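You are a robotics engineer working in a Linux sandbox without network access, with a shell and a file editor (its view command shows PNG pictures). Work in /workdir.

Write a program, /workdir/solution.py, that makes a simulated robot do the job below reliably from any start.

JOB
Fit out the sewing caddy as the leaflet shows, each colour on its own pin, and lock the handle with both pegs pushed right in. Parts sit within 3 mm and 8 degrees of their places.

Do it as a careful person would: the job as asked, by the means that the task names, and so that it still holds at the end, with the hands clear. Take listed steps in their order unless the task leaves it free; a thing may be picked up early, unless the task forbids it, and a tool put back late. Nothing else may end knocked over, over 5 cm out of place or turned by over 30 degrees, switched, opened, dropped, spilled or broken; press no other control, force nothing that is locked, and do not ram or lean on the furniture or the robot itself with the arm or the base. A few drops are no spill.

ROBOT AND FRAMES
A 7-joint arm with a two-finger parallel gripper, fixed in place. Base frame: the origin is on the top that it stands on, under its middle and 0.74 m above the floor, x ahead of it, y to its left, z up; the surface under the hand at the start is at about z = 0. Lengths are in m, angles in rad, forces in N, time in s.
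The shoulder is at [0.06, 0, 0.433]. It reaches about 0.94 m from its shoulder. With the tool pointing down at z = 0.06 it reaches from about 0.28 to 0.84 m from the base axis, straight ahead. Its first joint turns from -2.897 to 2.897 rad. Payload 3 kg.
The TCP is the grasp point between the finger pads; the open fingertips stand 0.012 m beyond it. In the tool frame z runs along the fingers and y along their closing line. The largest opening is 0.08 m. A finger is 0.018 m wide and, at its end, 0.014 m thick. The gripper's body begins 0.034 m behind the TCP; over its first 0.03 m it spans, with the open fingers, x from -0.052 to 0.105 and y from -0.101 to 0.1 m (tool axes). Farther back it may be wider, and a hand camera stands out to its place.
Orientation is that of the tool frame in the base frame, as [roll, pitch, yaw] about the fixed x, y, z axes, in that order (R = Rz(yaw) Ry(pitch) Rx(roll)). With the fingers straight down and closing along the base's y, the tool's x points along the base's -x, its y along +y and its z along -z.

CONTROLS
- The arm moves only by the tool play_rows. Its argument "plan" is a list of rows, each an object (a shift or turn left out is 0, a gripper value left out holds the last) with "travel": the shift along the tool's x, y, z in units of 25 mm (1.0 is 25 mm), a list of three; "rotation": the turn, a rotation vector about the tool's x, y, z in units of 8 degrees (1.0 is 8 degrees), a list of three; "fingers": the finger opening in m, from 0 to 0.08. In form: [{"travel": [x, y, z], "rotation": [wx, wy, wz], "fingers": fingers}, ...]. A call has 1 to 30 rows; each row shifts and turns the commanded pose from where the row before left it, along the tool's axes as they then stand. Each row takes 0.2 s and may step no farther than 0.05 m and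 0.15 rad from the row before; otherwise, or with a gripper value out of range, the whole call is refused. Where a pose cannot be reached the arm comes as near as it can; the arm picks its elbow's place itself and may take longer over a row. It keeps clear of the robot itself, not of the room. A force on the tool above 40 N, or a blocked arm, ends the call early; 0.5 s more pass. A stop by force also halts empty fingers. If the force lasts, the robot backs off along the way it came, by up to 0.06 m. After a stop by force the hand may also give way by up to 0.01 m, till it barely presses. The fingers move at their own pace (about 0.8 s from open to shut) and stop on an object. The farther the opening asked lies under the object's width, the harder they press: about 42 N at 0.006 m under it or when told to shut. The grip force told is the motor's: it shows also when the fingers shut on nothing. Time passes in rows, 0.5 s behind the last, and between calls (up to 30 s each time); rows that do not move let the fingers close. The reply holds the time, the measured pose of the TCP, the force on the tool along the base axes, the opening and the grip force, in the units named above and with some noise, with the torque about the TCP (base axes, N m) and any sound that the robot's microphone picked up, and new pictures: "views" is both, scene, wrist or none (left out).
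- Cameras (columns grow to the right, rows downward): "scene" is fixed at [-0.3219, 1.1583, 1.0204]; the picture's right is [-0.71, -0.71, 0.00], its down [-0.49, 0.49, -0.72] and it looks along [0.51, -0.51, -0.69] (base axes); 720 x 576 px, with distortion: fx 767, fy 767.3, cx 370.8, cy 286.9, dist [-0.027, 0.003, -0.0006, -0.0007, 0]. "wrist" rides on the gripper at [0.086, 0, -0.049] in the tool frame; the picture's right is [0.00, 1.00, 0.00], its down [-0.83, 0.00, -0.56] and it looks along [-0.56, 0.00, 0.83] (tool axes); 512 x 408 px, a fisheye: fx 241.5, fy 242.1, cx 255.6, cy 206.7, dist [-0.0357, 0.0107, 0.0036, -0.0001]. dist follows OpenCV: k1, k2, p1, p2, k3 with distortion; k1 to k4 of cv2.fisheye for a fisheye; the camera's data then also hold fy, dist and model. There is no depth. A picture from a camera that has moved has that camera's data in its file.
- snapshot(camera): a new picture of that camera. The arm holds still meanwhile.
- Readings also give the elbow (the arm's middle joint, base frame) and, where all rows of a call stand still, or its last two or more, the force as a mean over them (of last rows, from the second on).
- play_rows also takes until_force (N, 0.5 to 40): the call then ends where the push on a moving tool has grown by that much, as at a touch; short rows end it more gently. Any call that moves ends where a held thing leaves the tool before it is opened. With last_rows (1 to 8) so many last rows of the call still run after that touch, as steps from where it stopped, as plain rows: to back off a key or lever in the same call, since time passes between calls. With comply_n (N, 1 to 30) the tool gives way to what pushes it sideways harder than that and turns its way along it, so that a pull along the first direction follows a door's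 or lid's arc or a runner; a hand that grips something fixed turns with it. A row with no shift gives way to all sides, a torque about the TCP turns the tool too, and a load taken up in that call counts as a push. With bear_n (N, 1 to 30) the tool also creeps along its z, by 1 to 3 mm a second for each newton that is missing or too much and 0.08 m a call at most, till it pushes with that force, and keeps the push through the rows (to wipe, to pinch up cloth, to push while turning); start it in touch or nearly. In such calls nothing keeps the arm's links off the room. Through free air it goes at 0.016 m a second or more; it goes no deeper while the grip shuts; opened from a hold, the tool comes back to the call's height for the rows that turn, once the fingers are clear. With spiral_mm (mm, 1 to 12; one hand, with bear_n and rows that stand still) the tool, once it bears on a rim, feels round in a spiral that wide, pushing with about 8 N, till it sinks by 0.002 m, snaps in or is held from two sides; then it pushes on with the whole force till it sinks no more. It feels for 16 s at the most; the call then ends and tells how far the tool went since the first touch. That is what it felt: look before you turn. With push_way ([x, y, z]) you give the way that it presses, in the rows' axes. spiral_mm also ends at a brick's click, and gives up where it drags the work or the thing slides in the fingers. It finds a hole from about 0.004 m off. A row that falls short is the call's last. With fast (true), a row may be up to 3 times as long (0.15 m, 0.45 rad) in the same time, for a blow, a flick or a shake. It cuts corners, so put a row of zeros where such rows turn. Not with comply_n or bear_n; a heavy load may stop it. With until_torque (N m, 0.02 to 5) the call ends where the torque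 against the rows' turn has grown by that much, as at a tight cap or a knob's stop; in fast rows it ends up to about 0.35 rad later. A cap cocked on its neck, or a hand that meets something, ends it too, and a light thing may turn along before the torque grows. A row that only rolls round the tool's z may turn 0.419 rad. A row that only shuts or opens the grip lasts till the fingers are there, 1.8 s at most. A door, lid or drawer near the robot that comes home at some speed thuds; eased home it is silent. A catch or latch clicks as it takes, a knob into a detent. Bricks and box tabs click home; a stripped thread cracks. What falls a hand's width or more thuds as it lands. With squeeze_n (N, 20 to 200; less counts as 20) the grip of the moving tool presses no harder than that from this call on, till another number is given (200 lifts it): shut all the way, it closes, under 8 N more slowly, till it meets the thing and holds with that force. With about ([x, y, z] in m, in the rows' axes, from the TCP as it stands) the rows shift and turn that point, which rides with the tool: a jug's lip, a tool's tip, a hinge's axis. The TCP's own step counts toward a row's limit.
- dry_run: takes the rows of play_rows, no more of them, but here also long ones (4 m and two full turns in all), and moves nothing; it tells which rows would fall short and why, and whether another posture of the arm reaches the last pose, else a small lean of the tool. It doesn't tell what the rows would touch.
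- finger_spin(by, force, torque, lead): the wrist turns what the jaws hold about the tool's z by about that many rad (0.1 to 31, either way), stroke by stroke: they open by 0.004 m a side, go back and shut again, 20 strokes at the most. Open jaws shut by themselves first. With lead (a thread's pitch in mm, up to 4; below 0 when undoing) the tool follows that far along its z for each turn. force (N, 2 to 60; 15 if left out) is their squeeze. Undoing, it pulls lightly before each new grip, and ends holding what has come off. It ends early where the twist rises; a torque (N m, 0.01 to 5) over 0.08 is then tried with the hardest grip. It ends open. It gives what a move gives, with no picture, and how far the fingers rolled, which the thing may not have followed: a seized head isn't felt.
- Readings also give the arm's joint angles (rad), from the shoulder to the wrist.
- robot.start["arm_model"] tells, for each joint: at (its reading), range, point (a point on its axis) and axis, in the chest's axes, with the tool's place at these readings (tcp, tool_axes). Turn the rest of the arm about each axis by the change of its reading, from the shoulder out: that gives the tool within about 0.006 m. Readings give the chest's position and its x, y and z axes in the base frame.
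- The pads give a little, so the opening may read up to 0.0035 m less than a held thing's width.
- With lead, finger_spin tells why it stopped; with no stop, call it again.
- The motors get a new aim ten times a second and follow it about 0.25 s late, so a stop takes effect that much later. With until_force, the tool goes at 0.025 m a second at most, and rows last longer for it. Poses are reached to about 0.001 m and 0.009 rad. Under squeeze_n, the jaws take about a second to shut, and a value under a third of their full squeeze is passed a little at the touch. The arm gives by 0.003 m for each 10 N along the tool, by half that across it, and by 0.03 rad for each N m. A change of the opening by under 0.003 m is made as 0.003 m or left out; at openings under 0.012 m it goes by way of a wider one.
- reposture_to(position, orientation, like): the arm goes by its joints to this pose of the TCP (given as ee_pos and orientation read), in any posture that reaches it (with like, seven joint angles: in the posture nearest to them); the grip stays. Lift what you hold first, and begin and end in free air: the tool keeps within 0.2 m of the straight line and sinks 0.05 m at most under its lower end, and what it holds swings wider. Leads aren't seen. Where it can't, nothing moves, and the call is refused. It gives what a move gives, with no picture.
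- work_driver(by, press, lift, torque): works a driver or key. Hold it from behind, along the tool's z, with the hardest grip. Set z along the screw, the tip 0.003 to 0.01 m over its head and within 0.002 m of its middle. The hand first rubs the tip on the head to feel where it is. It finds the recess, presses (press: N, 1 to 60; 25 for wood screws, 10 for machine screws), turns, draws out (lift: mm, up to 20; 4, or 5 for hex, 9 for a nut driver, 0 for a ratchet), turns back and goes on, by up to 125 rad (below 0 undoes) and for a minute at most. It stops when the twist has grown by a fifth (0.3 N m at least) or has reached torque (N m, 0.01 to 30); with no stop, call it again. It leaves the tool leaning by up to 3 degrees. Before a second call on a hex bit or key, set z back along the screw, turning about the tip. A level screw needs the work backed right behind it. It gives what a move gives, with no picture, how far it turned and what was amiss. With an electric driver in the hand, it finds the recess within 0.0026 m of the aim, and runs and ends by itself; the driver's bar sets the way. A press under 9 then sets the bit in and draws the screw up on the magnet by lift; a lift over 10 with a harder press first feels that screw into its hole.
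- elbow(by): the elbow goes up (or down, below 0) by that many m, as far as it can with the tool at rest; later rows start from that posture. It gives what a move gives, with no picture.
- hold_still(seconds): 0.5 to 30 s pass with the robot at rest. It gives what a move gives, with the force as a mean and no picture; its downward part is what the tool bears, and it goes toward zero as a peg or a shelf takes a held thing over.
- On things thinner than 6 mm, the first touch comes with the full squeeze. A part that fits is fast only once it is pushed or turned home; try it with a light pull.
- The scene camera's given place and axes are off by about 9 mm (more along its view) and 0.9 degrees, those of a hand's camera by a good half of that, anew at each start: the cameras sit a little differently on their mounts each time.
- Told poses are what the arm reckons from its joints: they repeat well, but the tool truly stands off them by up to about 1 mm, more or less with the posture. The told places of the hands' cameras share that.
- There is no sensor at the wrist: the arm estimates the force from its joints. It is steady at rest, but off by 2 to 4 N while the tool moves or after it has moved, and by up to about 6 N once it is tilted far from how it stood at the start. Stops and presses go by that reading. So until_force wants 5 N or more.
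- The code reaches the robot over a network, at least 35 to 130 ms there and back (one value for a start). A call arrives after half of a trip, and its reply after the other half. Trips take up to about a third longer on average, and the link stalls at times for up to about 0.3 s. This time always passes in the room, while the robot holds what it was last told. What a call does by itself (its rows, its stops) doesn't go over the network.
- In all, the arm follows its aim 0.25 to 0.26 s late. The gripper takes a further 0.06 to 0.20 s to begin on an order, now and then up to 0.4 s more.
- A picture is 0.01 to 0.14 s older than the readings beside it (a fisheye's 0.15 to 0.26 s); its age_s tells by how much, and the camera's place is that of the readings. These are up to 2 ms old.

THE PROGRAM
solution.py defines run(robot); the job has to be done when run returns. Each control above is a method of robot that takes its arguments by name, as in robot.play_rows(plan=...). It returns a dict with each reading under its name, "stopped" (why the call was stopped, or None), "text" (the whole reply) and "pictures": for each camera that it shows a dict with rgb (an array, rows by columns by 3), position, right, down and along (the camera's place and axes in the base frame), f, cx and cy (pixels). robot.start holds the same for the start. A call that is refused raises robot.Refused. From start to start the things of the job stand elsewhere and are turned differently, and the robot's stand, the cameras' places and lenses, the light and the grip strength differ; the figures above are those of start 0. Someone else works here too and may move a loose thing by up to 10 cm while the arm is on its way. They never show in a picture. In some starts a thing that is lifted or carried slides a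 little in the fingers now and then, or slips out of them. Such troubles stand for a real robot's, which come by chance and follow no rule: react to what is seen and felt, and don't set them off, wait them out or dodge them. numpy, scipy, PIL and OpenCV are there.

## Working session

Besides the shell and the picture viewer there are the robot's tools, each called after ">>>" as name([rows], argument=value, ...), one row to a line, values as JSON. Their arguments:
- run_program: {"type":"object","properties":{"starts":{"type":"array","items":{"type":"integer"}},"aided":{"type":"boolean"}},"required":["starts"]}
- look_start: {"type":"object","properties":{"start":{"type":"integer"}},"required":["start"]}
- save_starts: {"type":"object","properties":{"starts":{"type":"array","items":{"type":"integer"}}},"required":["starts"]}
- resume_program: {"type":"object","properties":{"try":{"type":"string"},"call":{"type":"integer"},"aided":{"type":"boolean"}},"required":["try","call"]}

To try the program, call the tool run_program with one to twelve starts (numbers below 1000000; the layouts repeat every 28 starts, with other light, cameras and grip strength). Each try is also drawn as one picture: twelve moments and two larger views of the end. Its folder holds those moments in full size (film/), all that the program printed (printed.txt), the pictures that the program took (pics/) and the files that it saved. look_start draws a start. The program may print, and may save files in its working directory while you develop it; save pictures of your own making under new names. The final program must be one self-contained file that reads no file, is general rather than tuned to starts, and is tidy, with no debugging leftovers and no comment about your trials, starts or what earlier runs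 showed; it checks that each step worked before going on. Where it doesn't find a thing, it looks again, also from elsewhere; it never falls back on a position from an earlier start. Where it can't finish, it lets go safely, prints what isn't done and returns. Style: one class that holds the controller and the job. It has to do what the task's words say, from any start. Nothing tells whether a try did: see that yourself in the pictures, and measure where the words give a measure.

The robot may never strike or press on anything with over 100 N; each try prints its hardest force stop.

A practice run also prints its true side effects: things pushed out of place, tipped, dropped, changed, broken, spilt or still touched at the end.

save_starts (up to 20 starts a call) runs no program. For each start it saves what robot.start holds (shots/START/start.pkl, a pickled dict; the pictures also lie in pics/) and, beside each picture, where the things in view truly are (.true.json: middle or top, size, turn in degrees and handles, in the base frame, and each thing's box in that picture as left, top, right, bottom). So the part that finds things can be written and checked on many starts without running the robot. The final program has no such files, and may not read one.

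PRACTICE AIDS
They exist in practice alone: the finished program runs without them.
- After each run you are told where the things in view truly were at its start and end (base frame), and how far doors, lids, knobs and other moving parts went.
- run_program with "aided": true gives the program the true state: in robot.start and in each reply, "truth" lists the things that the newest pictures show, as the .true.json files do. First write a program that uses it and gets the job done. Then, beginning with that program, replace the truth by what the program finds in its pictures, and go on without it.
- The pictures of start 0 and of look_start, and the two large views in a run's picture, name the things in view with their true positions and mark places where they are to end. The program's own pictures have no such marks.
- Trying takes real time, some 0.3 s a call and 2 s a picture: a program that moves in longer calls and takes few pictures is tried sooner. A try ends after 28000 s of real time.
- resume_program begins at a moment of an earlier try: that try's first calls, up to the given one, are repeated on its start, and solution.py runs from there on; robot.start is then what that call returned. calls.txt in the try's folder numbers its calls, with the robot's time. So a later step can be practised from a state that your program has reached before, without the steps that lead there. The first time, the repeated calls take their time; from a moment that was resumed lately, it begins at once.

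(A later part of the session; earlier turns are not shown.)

>>> run_program(starts=[1018,1019,1020,1021,1022,1023,1024,1025])

```text
start 1018: the program ran to its end; ended at 1922 s after 739 calls; force stops 0; side effects: none; picture: runs/064_start1018/film.png
truly, at the start (base frame, m): sewing caddy middle [0.5, -0.228, 0.042], turned 180.0 degrees; long divider middle [0.5, -0.383, 0.027], turned 180.0 degrees; cross divider middle [0.775, -0.323, 0.027], turned -90.0 degrees; cross divider middle [0.715, -0.323, 0.027], turned -90.0 degrees; red cotton reel middle [0.225, -0.313, 0.035], turned 180.0 degrees; orange cotton reel middle [0.365, -0.073, 0.015], turned 175.0 degrees; yellow cotton reel middle [0.194, -0.372, 0.035], turned 158.0 degrees; green cotton reel middle [0.282, -0.338, 0.035], turned 163.0 degrees; blue cotton reel middle [0.252, -0.254, 0.035], turned 17.0 degrees; purple cotton reel middle [0.308, -0.215, 0.035], turned -62.0 degrees; wound bobbin middle [0.19, -0.222, 0.015], turned -106.0 degrees; pincushion middle [0.185, -0.163, 0.038], turned 180.0 degrees; needle case middle [0.097, -0.351, 0.011], turned 89.0 degrees; steel thimble middle [0.237, -0.366, 0.021], turned -93.0 degrees; carrying handle middle [0.838, -0.278, 0.072], turned -90.0 degrees; locking peg middle [0.737, -0.126, 0.018], turned -105.0 degrees
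truly, at the end (base frame, m): sewing caddy middle [0.501, -0.228, 0.042], turned 180.0 degrees; long divider middle [0.501, -0.228, 0.047], turned -180.0 degrees; cross divider middle [0.544, -0.228, 0.047], turned 90.0 degrees; cross divider middle [0.46, -0.228, 0.047], turned -90.0 degrees; red cotton reel middle [0.604, -0.271, 0.055], turned -60.0 degrees; orange cotton reel middle [0.566, -0.271, 0.055], turned 109.0 degrees; yellow cotton reel middle [0.521, -0.271, 0.055], turned -67.0 degrees; green cotton reel middle [0.483, -0.271, 0.055], turned -91.0 degrees; blue cotton reel middle [0.438, -0.271, 0.055], turned -40.0 degrees; purple cotton reel middle [0.4, -0.271, 0.055], turned 135.0 degrees; wound bobbin middle [0.419, -0.186, 0.065], turned -76.0 degrees; pincushion middle [0.584, -0.187, 0.058], turned -75.0 degrees; needle case middle [0.519, -0.186, 0.066], turned 63.0 degrees; steel thimble middle [0.481, -0.186, 0.067], turned -17.0 degrees; carrying handle middle [0.501, -0.228, 0.088], turned 180.0 degrees; locking peg middle [0.649, -0.228, 0.045], turned 0.0 degrees
Trying again: the orange reel slipped out of the fingers.
Trying again: the blue reel slipped out of the fingers.
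Trying again: the peg slipped out of the fingers.
The caddy is fitted out and its handle locked.

start 1019: the program ran to its end; ended at 1606 s after 657 calls; force stops 0; side effects: none; picture: runs/064_start1019/film.png
truly, at the start (base frame, m): sewing caddy middle [0.275, 0.488, 0.042], turned 90.0 degrees; long divider middle [0.433, 0.5, 0.027], turned -90.0 degrees; cross divider middle [0.373, 0.775, 0.027], turned 0.0 degrees; cross divider middle [0.373, 0.715, 0.027], turned 0.0 degrees; red cotton reel middle [0.343, 0.241, 0.035], turned -42.0 degrees; orange cotton reel middle [0.427, 0.288, 0.035], turned -49.0 degrees; yellow cotton reel middle [0.438, 0.225, 0.035], turned -90.0 degrees; green cotton reel middle [0.432, 0.339, 0.035], turned -167.0 degrees; blue cotton reel middle [0.284, 0.252, 0.035], turned 125.0 degrees; purple cotton reel middle [0.166, 0.289, 0.035], turned -121.0 degrees; wound bobbin middle [0.31, 0.176, 0.015], turned 177.0 degrees; pincushion middle [0.213, 0.185, 0.038], turned -90.0 degrees; needle case middle [0.428, 0.16, 0.046], turned -90.0 degrees; steel thimble middle [0.365, 0.116, 0.01], turned 9.0 degrees; carrying handle middle [0.328, 0.838, 0.072], turned 0.0 degrees; locking peg middle [0.182, 0.734, 0.018], turned 123.0 degrees
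truly, at the end (base frame, m): sewing caddy middle [0.275, 0.5, 0.042], turned 90.0 degrees; long divider middle [0.274, 0.5, 0.047], turned -90.0 degrees; cross divider middle [0.275, 0.458, 0.047], turned 1.0 degrees; cross divider middle [0.274, 0.542, 0.047], turned 0.0 degrees; red cotton reel middle [0.233, 0.398, 0.055], turned -26.0 degrees; orange cotton reel middle [0.233, 0.436, 0.055], turned 12.0 degrees; yellow cotton reel middle [0.233, 0.481, 0.055], turned -104.0 degrees; green cotton reel middle [0.232, 0.519, 0.055], turned -106.0 degrees; blue cotton reel middle [0.231, 0.564, 0.055], turned 170.0 degrees; purple cotton reel middle [0.231, 0.601, 0.055], turned 43.0 degrees; wound bobbin middle [0.316, 0.584, 0.066], turned -108.0 degrees; pincushion middle [0.317, 0.419, 0.058], turned 1.0 degrees; needle case middle [0.316, 0.483, 0.066], turned 121.0 degrees; steel thimble middle [0.316, 0.521, 0.067], turned 115.0 degrees; carrying handle middle [0.275, 0.5, 0.088], turned -90.0 degrees; locking peg middle [0.274, 0.647, 0.045], turned 90.0 degrees
Trying again: the peg does not go in.
The caddy is fitted out and its handle locked.

start 1020: the program ran to its end; ended at 2250 s after 840 calls; force stops 0; side effects: none; picture: runs/064_start1020/film.png
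truly, at the start (base frame, m): sewing caddy middle [0.25, 0.555, 0.042], turned -166.0 degrees; long divider middle [0.433, 0.5, 0.027], turned -90.0 degrees; cross divider middle [0.373, 0.775, 0.027], turned 0.0 degrees; cross divider middle [0.373, 0.715, 0.027], turned 0.0 degrees; red cotton reel middle [0.341, 0.219, 0.035], turned 88.0 degrees; orange cotton reel middle [0.21, 0.314, 0.035], turned -81.0 degrees; yellow cotton reel middle [0.418, 0.242, 0.035], turned 18.0 degrees; green cotton reel middle [0.366, 0.337, 0.035], turned -121.0 degrees; blue cotton reel middle [0.288, 0.225, 0.035], turned -90.0 degrees; purple cotton reel middle [0.297, 0.298, 0.035], turned 70.0 degrees; wound bobbin middle [0.293, 0.16, 0.015], turned -90.0 degrees; pincushion middle [0.213, 0.185, 0.038], turned -90.0 degrees; needle case middle [0.401, 0.195, 0.046], turned -6.0 degrees; steel thimble middle [0.336, 0.099, 0.012], turned -170.0 degrees; carrying handle middle [0.328, 0.838, 0.072], turned 0.0 degrees; locking peg middle [0.214, 0.721, 0.026], turned 90.0 degrees
truly, at the end (base frame, m): sewing caddy middle [0.211, 0.547, 0.038], turned -167.0 degrees; long divider middle [0.21, 0.547, 0.043], turned 13.0 degrees; cross divider middle [0.251, 0.557, 0.045], turned 103.0 degrees; cross divider middle [0.169, 0.538, 0.041], turned 103.0 degrees; red cotton reel middle [0.319, 0.529, 0.055], turned -94.0 degrees; orange cotton reel middle [0.283, 0.521, 0.053], turned -128.0 degrees; yellow cotton reel middle [0.238, 0.51, 0.052], turned -53.0 degrees; green cotton reel middle [0.201, 0.501, 0.05], turned 12.0 degrees; blue cotton reel middle [0.159, 0.491, 0.048], turned -121.0 degrees; purple cotton reel middle [0.121, 0.482, 0.047], turned 39.0 degrees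; wound bobbin middle [0.12, 0.569, 0.058], turned -152.0 degrees; pincushion middle [0.28, 0.608, 0.057], turned -76.0 degrees; needle case middle [0.218, 0.592, 0.063], turned 157.0 degrees; steel thimble middle [0.179, 0.583, 0.062], turned -167.0 degrees; carrying handle middle [0.21, 0.547, 0.084], turned 13.0 degrees; locking peg middle [0.355, 0.582, 0.047], turned 13.0 degrees
Trying again: the red reel slipped out of the fingers.
Trying again: the yellow reel slipped out of the fingers.
Trying again: the thimble slipped out of the fingers.
Trying again: the thimble slipped out of the fingers.
Trying again: the thimble slipped out of the fingers.
Trying again: the peg slipped out of the fingers.
Trying again: the peg is not in its seat.
The caddy is fitted out and its handle locked.

start 1021: the program ran to its end; ended at 1624 s after 621 calls; force stops 0; side effects: none; picture: runs/064_start1021/film.png
truly, at the start (base frame, m): sewing caddy middle [0.278, 0.498, 0.042], turned -89.0 degrees; long divider middle [0.433, 0.5, 0.027], turned -89.0 degrees; cross divider middle [0.37, 0.774, 0.027], turned 1.0 degrees; cross divider middle [0.37, 0.714, 0.027], turned 1.0 degrees; red cotton reel middle [0.345, 0.226, 0.035], turned 39.0 degrees; orange cotton reel middle [0.385, 0.312, 0.035], turned -129.0 degrees; yellow cotton reel middle [0.41, 0.223, 0.035], turned 172.0 degrees; green cotton reel middle [0.045, 0.409, 0.026], turned 180.0 degrees; blue cotton reel middle [0.291, 0.224, 0.035], turned -89.0 degrees; purple cotton reel middle [0.44, 0.29, 0.035], turned -89.0 degrees; wound bobbin middle [0.297, 0.159, 0.015], turned -89.0 degrees; pincushion middle [0.216, 0.183, 0.038], turned -89.0 degrees; needle case middle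 [0.403, 0.172, 0.046], turned -29.0 degrees; steel thimble middle [0.339, 0.173, 0.021], turned -92.0 degrees; carrying handle middle [0.324, 0.837, 0.072], turned 1.0 degrees; locking peg middle [0.211, 0.719, 0.026], turned 91.0 degrees
truly, at the end (base frame, m): sewing caddy middle [0.278, 0.499, 0.042], turned -89.0 degrees; long divider middle [0.278, 0.499, 0.047], turned -89.0 degrees; cross divider middle [0.278, 0.541, 0.047], turned -179.0 degrees; cross divider middle [0.279, 0.457, 0.047], turned -179.0 degrees; red cotton reel middle [0.319, 0.602, 0.055], turned -148.0 degrees; orange cotton reel middle [0.32, 0.564, 0.055], turned -113.0 degrees; yellow cotton reel middle [0.321, 0.519, 0.055], turned 158.0 degrees; green cotton reel middle [0.321, 0.481, 0.055], turned 59.0 degrees; blue cotton reel middle [0.322, 0.436, 0.055], turned -44.0 degrees; purple cotton reel middle [0.322, 0.398, 0.055], turned -30.0 degrees; wound bobbin middle [0.237, 0.416, 0.065], turned -89.0 degrees; pincushion middle [0.235, 0.582, 0.058], turned -89.0 degrees; needle case middle [0.236, 0.517, 0.066], turned 46.0 degrees; steel thimble middle [0.237, 0.478, 0.067], turned 148.0 degrees; carrying handle middle [0.278, 0.498, 0.088], turned 91.0 degrees; locking peg middle [0.276, 0.646, 0.045], turned 91.0 degrees
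Trying again: the cross divider slipped out of the fingers.
The caddy is fitted out and its handle locked.

start 1022: the program ran to its end; ended at 1677 s after 672 calls; force stops 0; side effects: none; picture: runs/064_start1022/film.png
truly, at the start (base frame, m): sewing caddy middle [0.497, -0.19, 0.042], turned -148.0 degrees; long divider middle [0.499, -0.377, 0.027], turned 180.0 degrees; cross divider middle [0.774, -0.317, 0.027], turned -90.0 degrees; cross divider middle [0.714, -0.317, 0.027], turned -90.0 degrees; red cotton reel middle [0.252, -0.325, 0.035], turned 44.0 degrees; orange cotton reel middle [0.273, -0.391, 0.035], turned 167.0 degrees; yellow cotton reel middle [0.224, -0.382, 0.035], turned 180.0 degrees; green cotton reel middle [0.282, -0.071, 0.014], turned 180.0 degrees; blue cotton reel middle [0.228, -0.269, 0.035], turned -54.0 degrees; purple cotton reel middle [0.327, -0.381, 0.035], turned -55.0 degrees; wound bobbin middle [0.22, -0.221, 0.015], turned -15.0 degrees; pincushion middle [0.185, -0.157, 0.038], turned 180.0 degrees; needle case middle [0.175, -0.343, 0.046], turned 11.0 degrees; steel thimble middle [0.159, -0.302, 0.021], turned 180.0 degrees; carrying handle middle [0.837, -0.272, 0.072], turned -90.0 degrees; locking peg middle [0.721, -0.157, 0.026], turned 0.0 degrees
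truly, at the end (base frame, m): sewing caddy middle [0.505, -0.183, 0.042], turned -148.0 degrees; long divider middle [0.505, -0.184, 0.047], turned -148.0 degrees; cross divider middle [0.54, -0.161, 0.047], turned 122.0 degrees; cross divider middle [0.47, -0.206, 0.047], turned -58.0 degrees; red cotton reel middle [0.615, -0.166, 0.055], turned -118.0 degrees; orange cotton reel middle [0.582, -0.186, 0.055], turned -132.0 degrees; yellow cotton reel middle [0.544, -0.21, 0.055], turned -43.0 degrees; green cotton reel middle [0.512, -0.229, 0.055], turned -31.0 degrees; blue cotton reel middle [0.474, -0.254, 0.055], turned -128.0 degrees; purple cotton reel middle [0.442, -0.274, 0.055], turned 52.0 degrees; wound bobbin middle [0.413, -0.193, 0.066], turned 69.0 degrees; pincushion middle [0.552, -0.104, 0.058], turned -58.0 degrees; needle case middle [0.498, -0.139, 0.066], turned -136.0 degrees; steel thimble middle [0.465, -0.16, 0.067], turned 91.0 degrees; carrying handle middle [0.504, -0.184, 0.088], turned 32.0 degrees; locking peg middle [0.629, -0.104, 0.045], turned 32.0 degrees
Trying again: the thimble is not where it had been.
Trying again: the thimble is not where it had been.
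The caddy is fitted out and its handle locked.

start 1023: the program ran to its end; ended at 1511 s after 610 calls; force stops 0; side effects: none; picture: runs/064_start1023/film.png
truly, at the start (base frame, m): sewing caddy middle [0.465, -0.192, 0.042], turned -69.0 degrees; long divider middle [0.5, -0.383, 0.027], turned 180.0 degrees; cross divider middle [0.775, -0.323, 0.027], turned -90.0 degrees; cross divider middle [0.715, -0.323, 0.027], turned -90.0 degrees; red cotton reel middle [0.225, -0.313, 0.035], turned 180.0 degrees; orange cotton reel middle [0.29, -0.225, 0.035], turned 3.0 degrees; yellow cotton reel middle [0.225, -0.388, 0.035], turned 180.0 degrees; green cotton reel middle [0.293, -0.341, 0.035], turned -152.0 degrees; blue cotton reel middle [0.234, -0.254, 0.035], turned -54.0 degrees; purple cotton reel middle [0.302, -0.399, 0.035], turned -95.0 degrees; wound bobbin middle [0.132, -0.21, 0.011], turned -14.0 degrees; pincushion middle [0.185, -0.163, 0.038], turned 180.0 degrees; needle case middle [0.124, -0.393, 0.037], turned 80.0 degrees; steel thimble middle [0.16, -0.308, 0.021], turned 180.0 degrees; carrying handle middle [0.838, -0.278, 0.072], turned -90.0 degrees; locking peg middle [0.721, -0.164, 0.026], turned 0.0 degrees
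truly, at the end (base frame, m): sewing caddy middle [0.46, -0.195, 0.042], turned -68.0 degrees; long divider middle [0.46, -0.195, 0.047], turned 112.0 degrees; cross divider middle [0.444, -0.156, 0.047], turned -159.0 degrees; cross divider middle [0.475, -0.234, 0.047], turned 22.0 degrees; red cotton reel middle [0.462, -0.084, 0.055], turned -68.0 degrees; orange cotton reel middle [0.476, -0.12, 0.055], turned -20.0 degrees; yellow cotton reel middle [0.492, -0.161, 0.055], turned -81.0 degrees; green cotton reel middle [0.507, -0.196, 0.055], turned 33.0 degrees; blue cotton reel middle [0.524, -0.238, 0.055], turned 162.0 degrees; purple cotton reel middle [0.537, -0.274, 0.055], turned -103.0 degrees; wound bobbin middle [0.451, -0.287, 0.065], turned 170.0 degrees; pincushion middle [0.391, -0.134, 0.058], turned -144.0 degrees; needle case middle [0.414, -0.193, 0.066], turned -155.0 degrees; steel thimble middle [0.429, -0.229, 0.067], turned 7.0 degrees; carrying handle middle [0.46, -0.194, 0.088], turned 112.0 degrees; locking peg middle [0.514, -0.332, 0.045], turned -68.0 degrees
Trying again: the hand cannot bring the bobbin to its place.
The caddy is fitted out and its handle locked.

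start 1024: the program ran to its end; ended at 1804 s after 681 calls; force stops 0; side effects: none; picture: runs/064_start1024/film.png
truly, at the start (base frame, m): sewing caddy middle [0.278, 0.5, 0.042], turned -90.0 degrees; long divider middle [0.433, 0.5, 0.027], turned -90.0 degrees; cross divider middle [0.373, 0.775, 0.027], turned 0.0 degrees; cross divider middle [0.373, 0.715, 0.027], turned 0.0 degrees; red cotton reel middle [0.363, 0.225, 0.035], turned -90.0 degrees; orange cotton reel middle [0.31, 0.313, 0.035], turned 76.0 degrees; yellow cotton reel middle [0.438, 0.225, 0.035], turned -90.0 degrees; green cotton reel middle [0.117, 0.392, 0.014], turned 93.0 degrees; blue cotton reel middle [0.309, 0.242, 0.035], turned 88.0 degrees; purple cotton reel middle [0.43, 0.344, 0.035], turned 109.0 degrees; wound bobbin middle [0.273, 0.163, 0.015], turned -10.0 degrees; pincushion middle [0.213, 0.185, 0.038], turned -90.0 degrees; needle case middle [0.428, 0.16, 0.046], turned -90.0 degrees; steel thimble middle [0.352, 0.182, 0.021], turned 135.0 degrees; carrying handle middle [0.328, 0.838, 0.072], turned 0.0 degrees; locking peg middle [0.145, 0.736, 0.009], turned -87.0 degrees
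truly, at the end (base frame, m): sewing caddy middle [0.278, 0.499, 0.042], turned -90.0 degrees; long divider middle [0.278, 0.499, 0.047], turned -90.0 degrees; cross divider middle [0.279, 0.542, 0.047], turned -180.0 degrees; cross divider middle [0.279, 0.458, 0.047], turned -180.0 degrees; red cotton reel middle [0.321, 0.601, 0.055], turned 180.0 degrees; orange cotton reel middle [0.322, 0.563, 0.055], turned 57.0 degrees; yellow cotton reel middle [0.322, 0.518, 0.055], turned -104.0 degrees; green cotton reel middle [0.322, 0.481, 0.055], turned 86.0 degrees; blue cotton reel middle [0.322, 0.436, 0.055], turned -79.0 degrees; purple cotton reel middle [0.322, 0.397, 0.055], turned 154.0 degrees; wound bobbin middle [0.237, 0.417, 0.065], turned 171.0 degrees; pincushion middle [0.236, 0.583, 0.058], turned 0.0 degrees; needle case middle [0.237, 0.517, 0.066], turned -74.0 degrees; steel thimble middle [0.237, 0.479, 0.067], turned 30.0 degrees; carrying handle middle [0.278, 0.499, 0.088], turned -90.0 degrees; locking peg middle [0.278, 0.647, 0.045], turned 90.0 degrees
Trying again: the peg slipped out of the fingers.
Trying again: the peg did not come between the fingers.
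Trying again: the peg did not come between the fingers.
The caddy is fitted out and its handle locked.

start 1025: the program ran to its end; ended at 1380 s after 568 calls; force stops 0; side effects: none; picture: runs/064_start1025/film.png
truly, at the start (base frame, m): sewing caddy middle [0.5, -0.228, 0.042], turned 180.0 degrees; long divider middle [0.5, -0.383, 0.027], turned 180.0 degrees; cross divider middle [0.775, -0.323, 0.027], turned -90.0 degrees; cross divider middle [0.715, -0.323, 0.027], turned -90.0 degrees; red cotton reel middle [0.202, -0.335, 0.035], turned 45.0 degrees; orange cotton reel middle [0.421, -0.045, 0.026], turned 170.0 degrees; yellow cotton reel middle [0.225, -0.388, 0.035], turned 180.0 degrees; green cotton reel middle [0.343, -0.393, 0.035], turned -21.0 degrees; blue cotton reel middle [0.215, -0.221, 0.035], turned -170.0 degrees; purple cotton reel middle [0.455, -0.346, 0.035], turned -178.0 degrees; wound bobbin middle [0.132, -0.261, 0.011], turned 164.0 degrees; pincushion middle [0.185, -0.163, 0.038], turned 180.0 degrees; needle case middle [0.145, -0.339, 0.046], turned 149.0 degrees; steel thimble middle [0.153, -0.218, 0.021], turned 124.0 degrees; carrying handle middle [0.838, -0.278, 0.072], turned -90.0 degrees; locking peg middle [0.753, -0.122, 0.018], turned -171.0 degrees
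truly, at the end (base frame, m): sewing caddy middle [0.502, -0.228, 0.042], turned 180.0 degrees; long divider middle [0.502, -0.228, 0.047], turned -180.0 degrees; cross divider middle [0.545, -0.228, 0.047], turned 90.0 degrees; cross divider middle [0.461, -0.229, 0.047], turned -90.0 degrees; red cotton reel middle [0.605, -0.271, 0.055], turned 60.0 degrees; orange cotton reel middle [0.566, -0.271, 0.055], turned -25.0 degrees; yellow cotton reel middle [0.522, -0.271, 0.055], turned -105.0 degrees; green cotton reel middle [0.484, -0.272, 0.055], turned 38.0 degrees; blue cotton reel middle [0.439, -0.271, 0.055], turned -110.0 degrees; purple cotton reel middle [0.4, -0.272, 0.055], turned 32.0 degrees; wound bobbin middle [0.42, -0.186, 0.065], turned -148.0 degrees; pincushion middle [0.585, -0.186, 0.058], turned -75.0 degrees; needle case middle [0.52, -0.186, 0.066], turned -91.0 degrees; steel thimble middle [0.482, -0.186, 0.067], turned -176.0 degrees; carrying handle middle [0.502, -0.228, 0.088], turned 0.0 degrees; locking peg middle [0.65, -0.228, 0.045], turned 0.0 degrees
The caddy is fitted out and its handle locked.
```

```bash
cd /workdir/dev; cmp /tmp/plain_064.py ../solution.py && echo same; cat endview.py; python endview.py 064_1018 064_1019 064_1020 064_1021
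```

```text
same
"""the last wrist pictures of plain runs, for checking the end by eye: python endview.py 056_1008 ..."""
import sys,glob,cv2,numpy as np
rows=[]
for r in sys.argv[1:]:
    a,b=r.split('_');P=sorted(glob.glob(f'/workdir/runs/{a}_start{b}/pics/*wrist.png'))[-4:]
    rows.append(np.hstack([cv2.putText((255*(cv2.resize(cv2.imread(p),(384,306))/255.)**.7).astype(np.uint8),b,(4,16),0,.6,(0,255,255),2) for p in P]))
cv2.imwrite('/workdir/pics/a.png',np.vstack(rows))
```

View /workdir/pics/a.png

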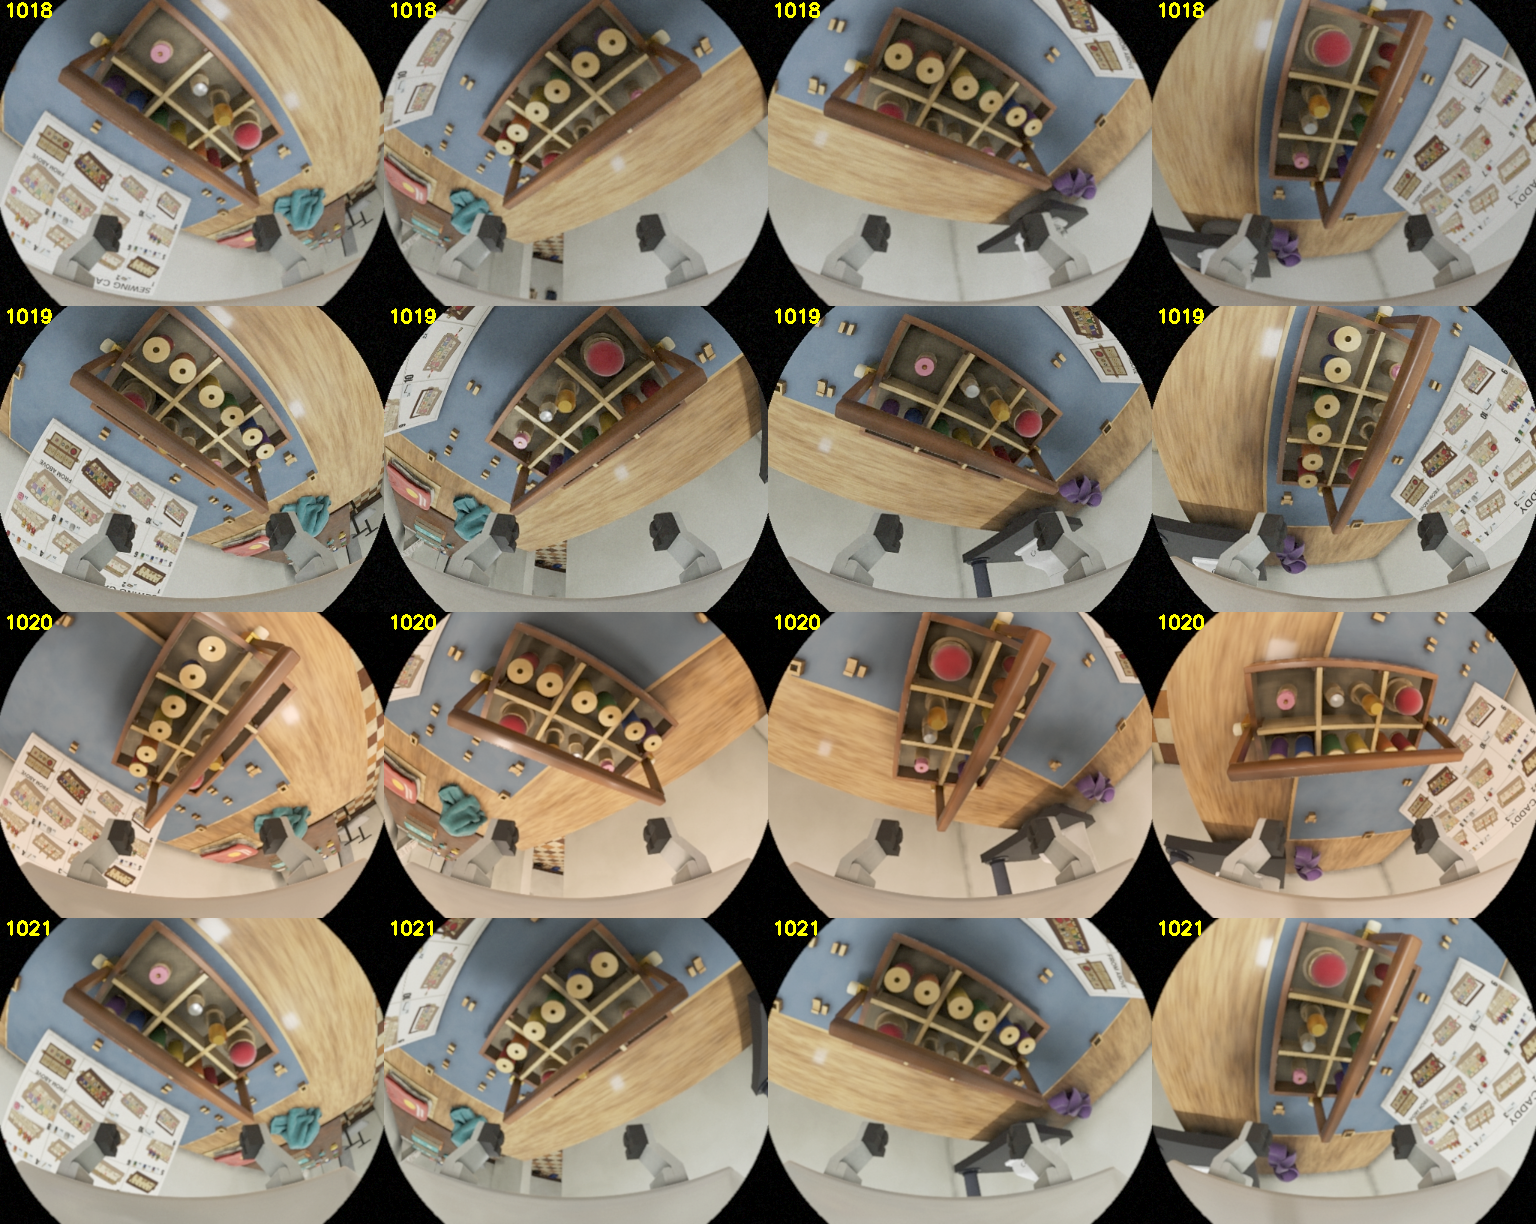

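```bash
cd /workdir/dev; python endview.py 064_1022 064_1023 064_1024 064_1025
```

```text
(no output)
```

View /workdir/pics/a.png

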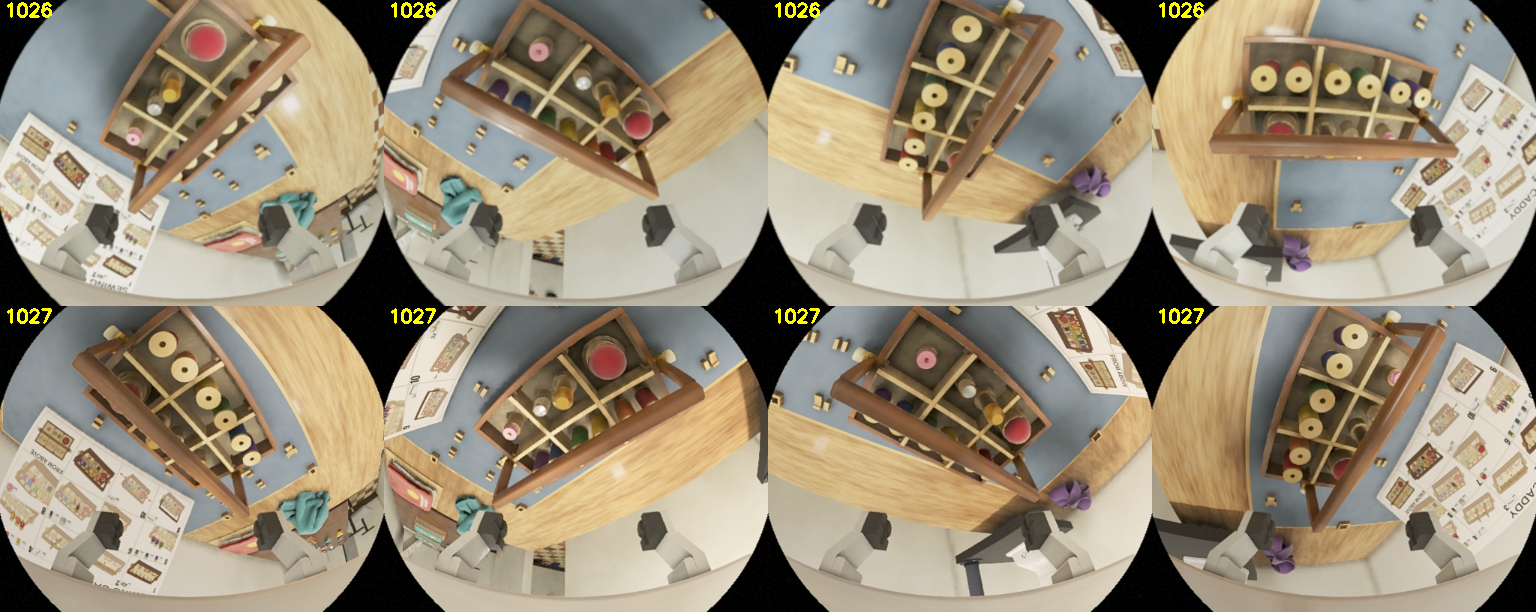

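>>> run_program(starts=[1026,1027])

```text
start 1026: the program ran to its end; ended at 1625 s after 630 calls; force stops 0; side effects: none; picture: runs/065_start1026/film.png
truly, at the start (base frame, m): sewing caddy middle [0.542, -0.188, 0.038], turned -81.0 degrees; long divider middle [0.5, -0.383, 0.027], turned 180.0 degrees; cross divider middle [0.775, -0.323, 0.027], turned -90.0 degrees; cross divider middle [0.715, -0.323, 0.027], turned -90.0 degrees; red cotton reel middle [0.225, -0.313, 0.035], turned 180.0 degrees; orange cotton reel middle [0.277, -0.119, 0.035], turned -51.0 degrees; yellow cotton reel middle [0.21, -0.401, 0.035], turned -119.0 degrees; green cotton reel middle [0.329, -0.271, 0.035], turned -26.0 degrees; blue cotton reel middle [0.225, -0.238, 0.035], turned -180.0 degrees; purple cotton reel middle [0.287, -0.201, 0.035], turned -78.0 degrees; wound bobbin middle [0.143, -0.225, 0.015], turned 98.0 degrees; pincushion middle [0.185, -0.163, 0.038], turned 180.0 degrees; needle case middle [0.16, -0.378, 0.046], turned 180.0 degrees; steel thimble middle [0.159, -0.331, 0.021], turned -165.0 degrees; carrying handle middle [0.838, -0.278, 0.072], turned -90.0 degrees; locking peg middle [0.722, -0.164, 0.026], turned 0.0 degrees
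truly, at the end (base frame, m): sewing caddy middle [0.545, -0.184, 0.038], turned -83.0 degrees; long divider middle [0.545, -0.183, 0.043], turned -83.0 degrees; cross divider middle [0.54, -0.141, 0.041], turned -173.0 degrees; cross divider middle [0.55, -0.225, 0.045], turned 7.0 degrees; red cotton reel middle [0.574, -0.076, 0.047], turned 98.0 degrees; orange cotton reel middle [0.579, -0.115, 0.048], turned -103.0 degrees; yellow cotton reel middle [0.585, -0.159, 0.05], turned 115.0 degrees; green cotton reel middle [0.59, -0.197, 0.052], turned -78.0 degrees; blue cotton reel middle [0.595, -0.241, 0.053], turned 156.0 degrees; purple cotton reel middle [0.6, -0.28, 0.055], turned -116.0 degrees; wound bobbin middle [0.513, -0.27, 0.064], turned 45.0 degrees; pincushion middle [0.494, -0.106, 0.05], turned -83.0 degrees; needle case middle [0.501, -0.17, 0.061], turned -98.0 degrees; steel thimble middle [0.506, -0.208, 0.063], turned -143.0 degrees; carrying handle middle [0.544, -0.181, 0.084], turned 97.0 degrees; locking peg middle [0.563, -0.33, 0.047], turned -84.0 degrees
Trying again: the yellow reel slipped out of the fingers.
Trying again: the yellow reel slipped out of the fingers.
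The caddy is fitted out and its handle locked.

start 1027: the program ran to its end; ended at 1660 s after 647 calls; force stops 0; side effects: none; picture: runs/065_start1027/film.png
truly, at the start (base frame, m): sewing caddy middle [0.299, 0.512, 0.042], turned 82.0 degrees; long divider middle [0.433, 0.5, 0.027], turned -90.0 degrees; cross divider middle [0.373, 0.775, 0.027], turned 0.0 degrees; cross divider middle [0.373, 0.715, 0.027], turned 0.0 degrees; red cotton reel middle [0.359, 0.252, 0.035], turned -133.0 degrees; orange cotton reel middle [0.24, 0.316, 0.035], turned -106.0 degrees; yellow cotton reel middle [0.412, 0.241, 0.035], turned -161.0 degrees; green cotton reel middle [0.372, 0.31, 0.035], turned -84.0 degrees; blue cotton reel middle [0.288, 0.225, 0.035], turned -90.0 degrees; purple cotton reel middle [0.448, 0.343, 0.035], turned 6.0 degrees; wound bobbin middle [0.267, 0.149, 0.015], turned 114.0 degrees; pincushion middle [0.213, 0.185, 0.038], turned -90.0 degrees; needle case middle [0.341, 0.179, 0.046], turned -97.0 degrees; steel thimble middle [0.362, 0.117, 0.01], turned -180.0 degrees; carrying handle middle [0.328, 0.838, 0.072], turned 0.0 degrees; locking peg middle [0.159, 0.733, 0.013], turned -172.0 degrees
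truly, at the end (base frame, m): sewing caddy middle [0.299, 0.511, 0.042], turned 82.0 degrees; long divider middle [0.299, 0.511, 0.047], turned -98.0 degrees; cross divider middle [0.293, 0.47, 0.047], turned -8.0 degrees; cross divider middle [0.305, 0.553, 0.047], turned -8.0 degrees; red cotton reel middle [0.243, 0.416, 0.055], turned -82.0 degrees; orange cotton reel middle [0.248, 0.454, 0.055], turned 22.0 degrees; yellow cotton reel middle [0.253, 0.498, 0.055], turned 71.0 degrees; green cotton reel middle [0.258, 0.536, 0.055], turned 147.0 degrees; blue cotton reel middle [0.265, 0.581, 0.055], turned 172.0 degrees; purple cotton reel middle [0.27, 0.619, 0.055], turned 66.0 degrees; wound bobbin middle [0.352, 0.588, 0.065], turned 106.0 degrees; pincushion middle [0.329, 0.424, 0.058], turned 82.0 degrees; needle case middle [0.337, 0.487, 0.066], turned -93.0 degrees; steel thimble middle [0.343, 0.525, 0.067], turned -101.0 degrees; carrying handle middle [0.299, 0.511, 0.088], turned -98.0 degrees; locking peg middle [0.319, 0.658, 0.045], turned 83.0 degrees
Trying again: the purple reel slipped out of the fingers.
Trying again: the thimble slipped out of the fingers.
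The caddy is fitted out and its handle locked.
```

```bash
cd /workdir/dev; cmp /tmp/plain_064.py ../solution.py && echo "same file as in the ten tries"; python endview.py 065_1026 065_1027; ls /workdir/runs/065_start1026; cat /workdir/runs/06[45]_start*/printed.txt | sort | uniq -c; grep -l slipped /workdir/runs/06[45]_start*/printed.txt | wc -l; grep -n "open(\|pickle\|truth\|^class \|print(" ../solution.py; awk 'length>120' ../solution.py | wc -l; sed -n 1,30p ../solution.py
python - <<'E'
import ast,re
s=open('/workdir/solution.py').read();t=ast.parse(s)
names=[n.name for n in ast.walk(t) if isinstance(n,ast.FunctionDef)]+[x.id for n in t.body if isinstance(n,ast.Assign) for tg in n.targets for x in ast.walk(tg) if isinstance(x,ast.Name)]+[a.asname or a.name for n in t.body if isinstance(n,(ast.Import,ast.ImportFrom)) for a in n.names]
print('unused:',[n for n in names if len(re.findall(r'\b'+n+r'\b',s))<2])
E
```

```text
same file as in the ten tries
calls.txt
film
film.png
pics
printed.txt
solution.py
     10 The caddy is fitted out and its handle locked.
      1 Trying again: the blue reel slipped out of the fingers.
      1 Trying again: the cross divider slipped out of the fingers.
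      1 Trying again: the hand cannot bring the bobbin to its place.
      1 Trying again: the orange reel slipped out of the fingers.
      2 Trying again: the peg did not come between the fingers.
      1 Trying again: the peg does not go in.
      1 Trying again: the peg is not in its seat.
      3 Trying again: the peg slipped out of the fingers.
      1 Trying again: the purple reel slipped out of the fingers.
      1 Trying again: the red reel slipped out of the fingers.
      2 Trying again: the thimble is not where it had been.
      4 Trying again: the thimble slipped out of the fingers.
      3 Trying again: the yellow reel slipped out of the fingers.
6
584:class CaddyFitter:
1758:                print(f"Trying again: {mishap}.")
1807:            print(f"Giving up: {mishap}.")
1811:        print(f"Not fitted: {', '.join(left)}." if left else "The caddy is fitted out and its handle locked.")
0
"""Fits out the sewing caddy.

Every thing is modelled as boxes and turned pieces. The models are found in the pictures by
colour and outline, fitted to the edges there, and used to pick grasps that clear the rest.
"""
from collections import namedtuple
from contextlib import contextmanager, suppress
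from itertools import product
from types import SimpleNamespace

import cv2
import numpy as np
from numpy.linalg import norm
from scipy.spatial.transform import Rotation

MM = 0.001
DEG = np.pi / 180
UP = np.array([0.0, 0.0, 1.0])

Shape = namedtuple("Shape", "boxes cones lathes drums colours middle radius")
# A hold is the tool's pose in a part's frame. The closing jaws move the part by `rock` and open wider by
# `play` for that. A rough hold is good for shifting the part, but not for seating it.
Hold = namedtuple("Hold", "cost pose width rock play rough", defaults=[np.eye(4), 0, False])
Exit = namedtuple("Exit", "level cost pose joints")
Way = namedtuple("Way", "cost where first joints opening")
# An errand brings a part to any one of its places, the last `entry` of the way along the part's z.
Errand = namedtuple("Errand", "cost places entry extra", defaults=[0, 0])
Plan = namedtuple("Plan", "cost hold pick errand")


unused: ['__init__']
```

View /workdir/pics/a.png

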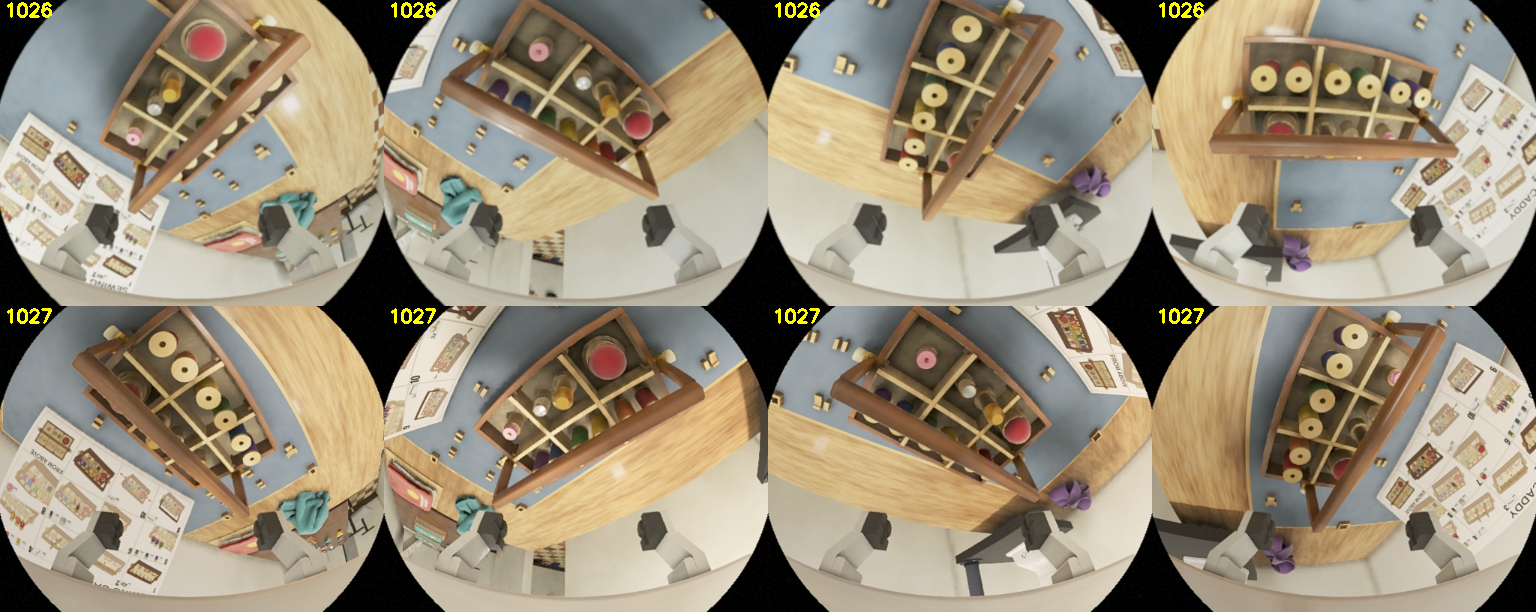

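```bash
cd /workdir && cmp solution.py /tmp/plain_064.py && echo identical; python3 -c "import ast;ast.parse(open('/workdir/solution.py').read());print('parses')"; wc -l solution.py; grep -n "open(\|truth\|pickle\|imread\|np.load" solution.py | head
```

```text
identical
parses
1815 solution.py
```

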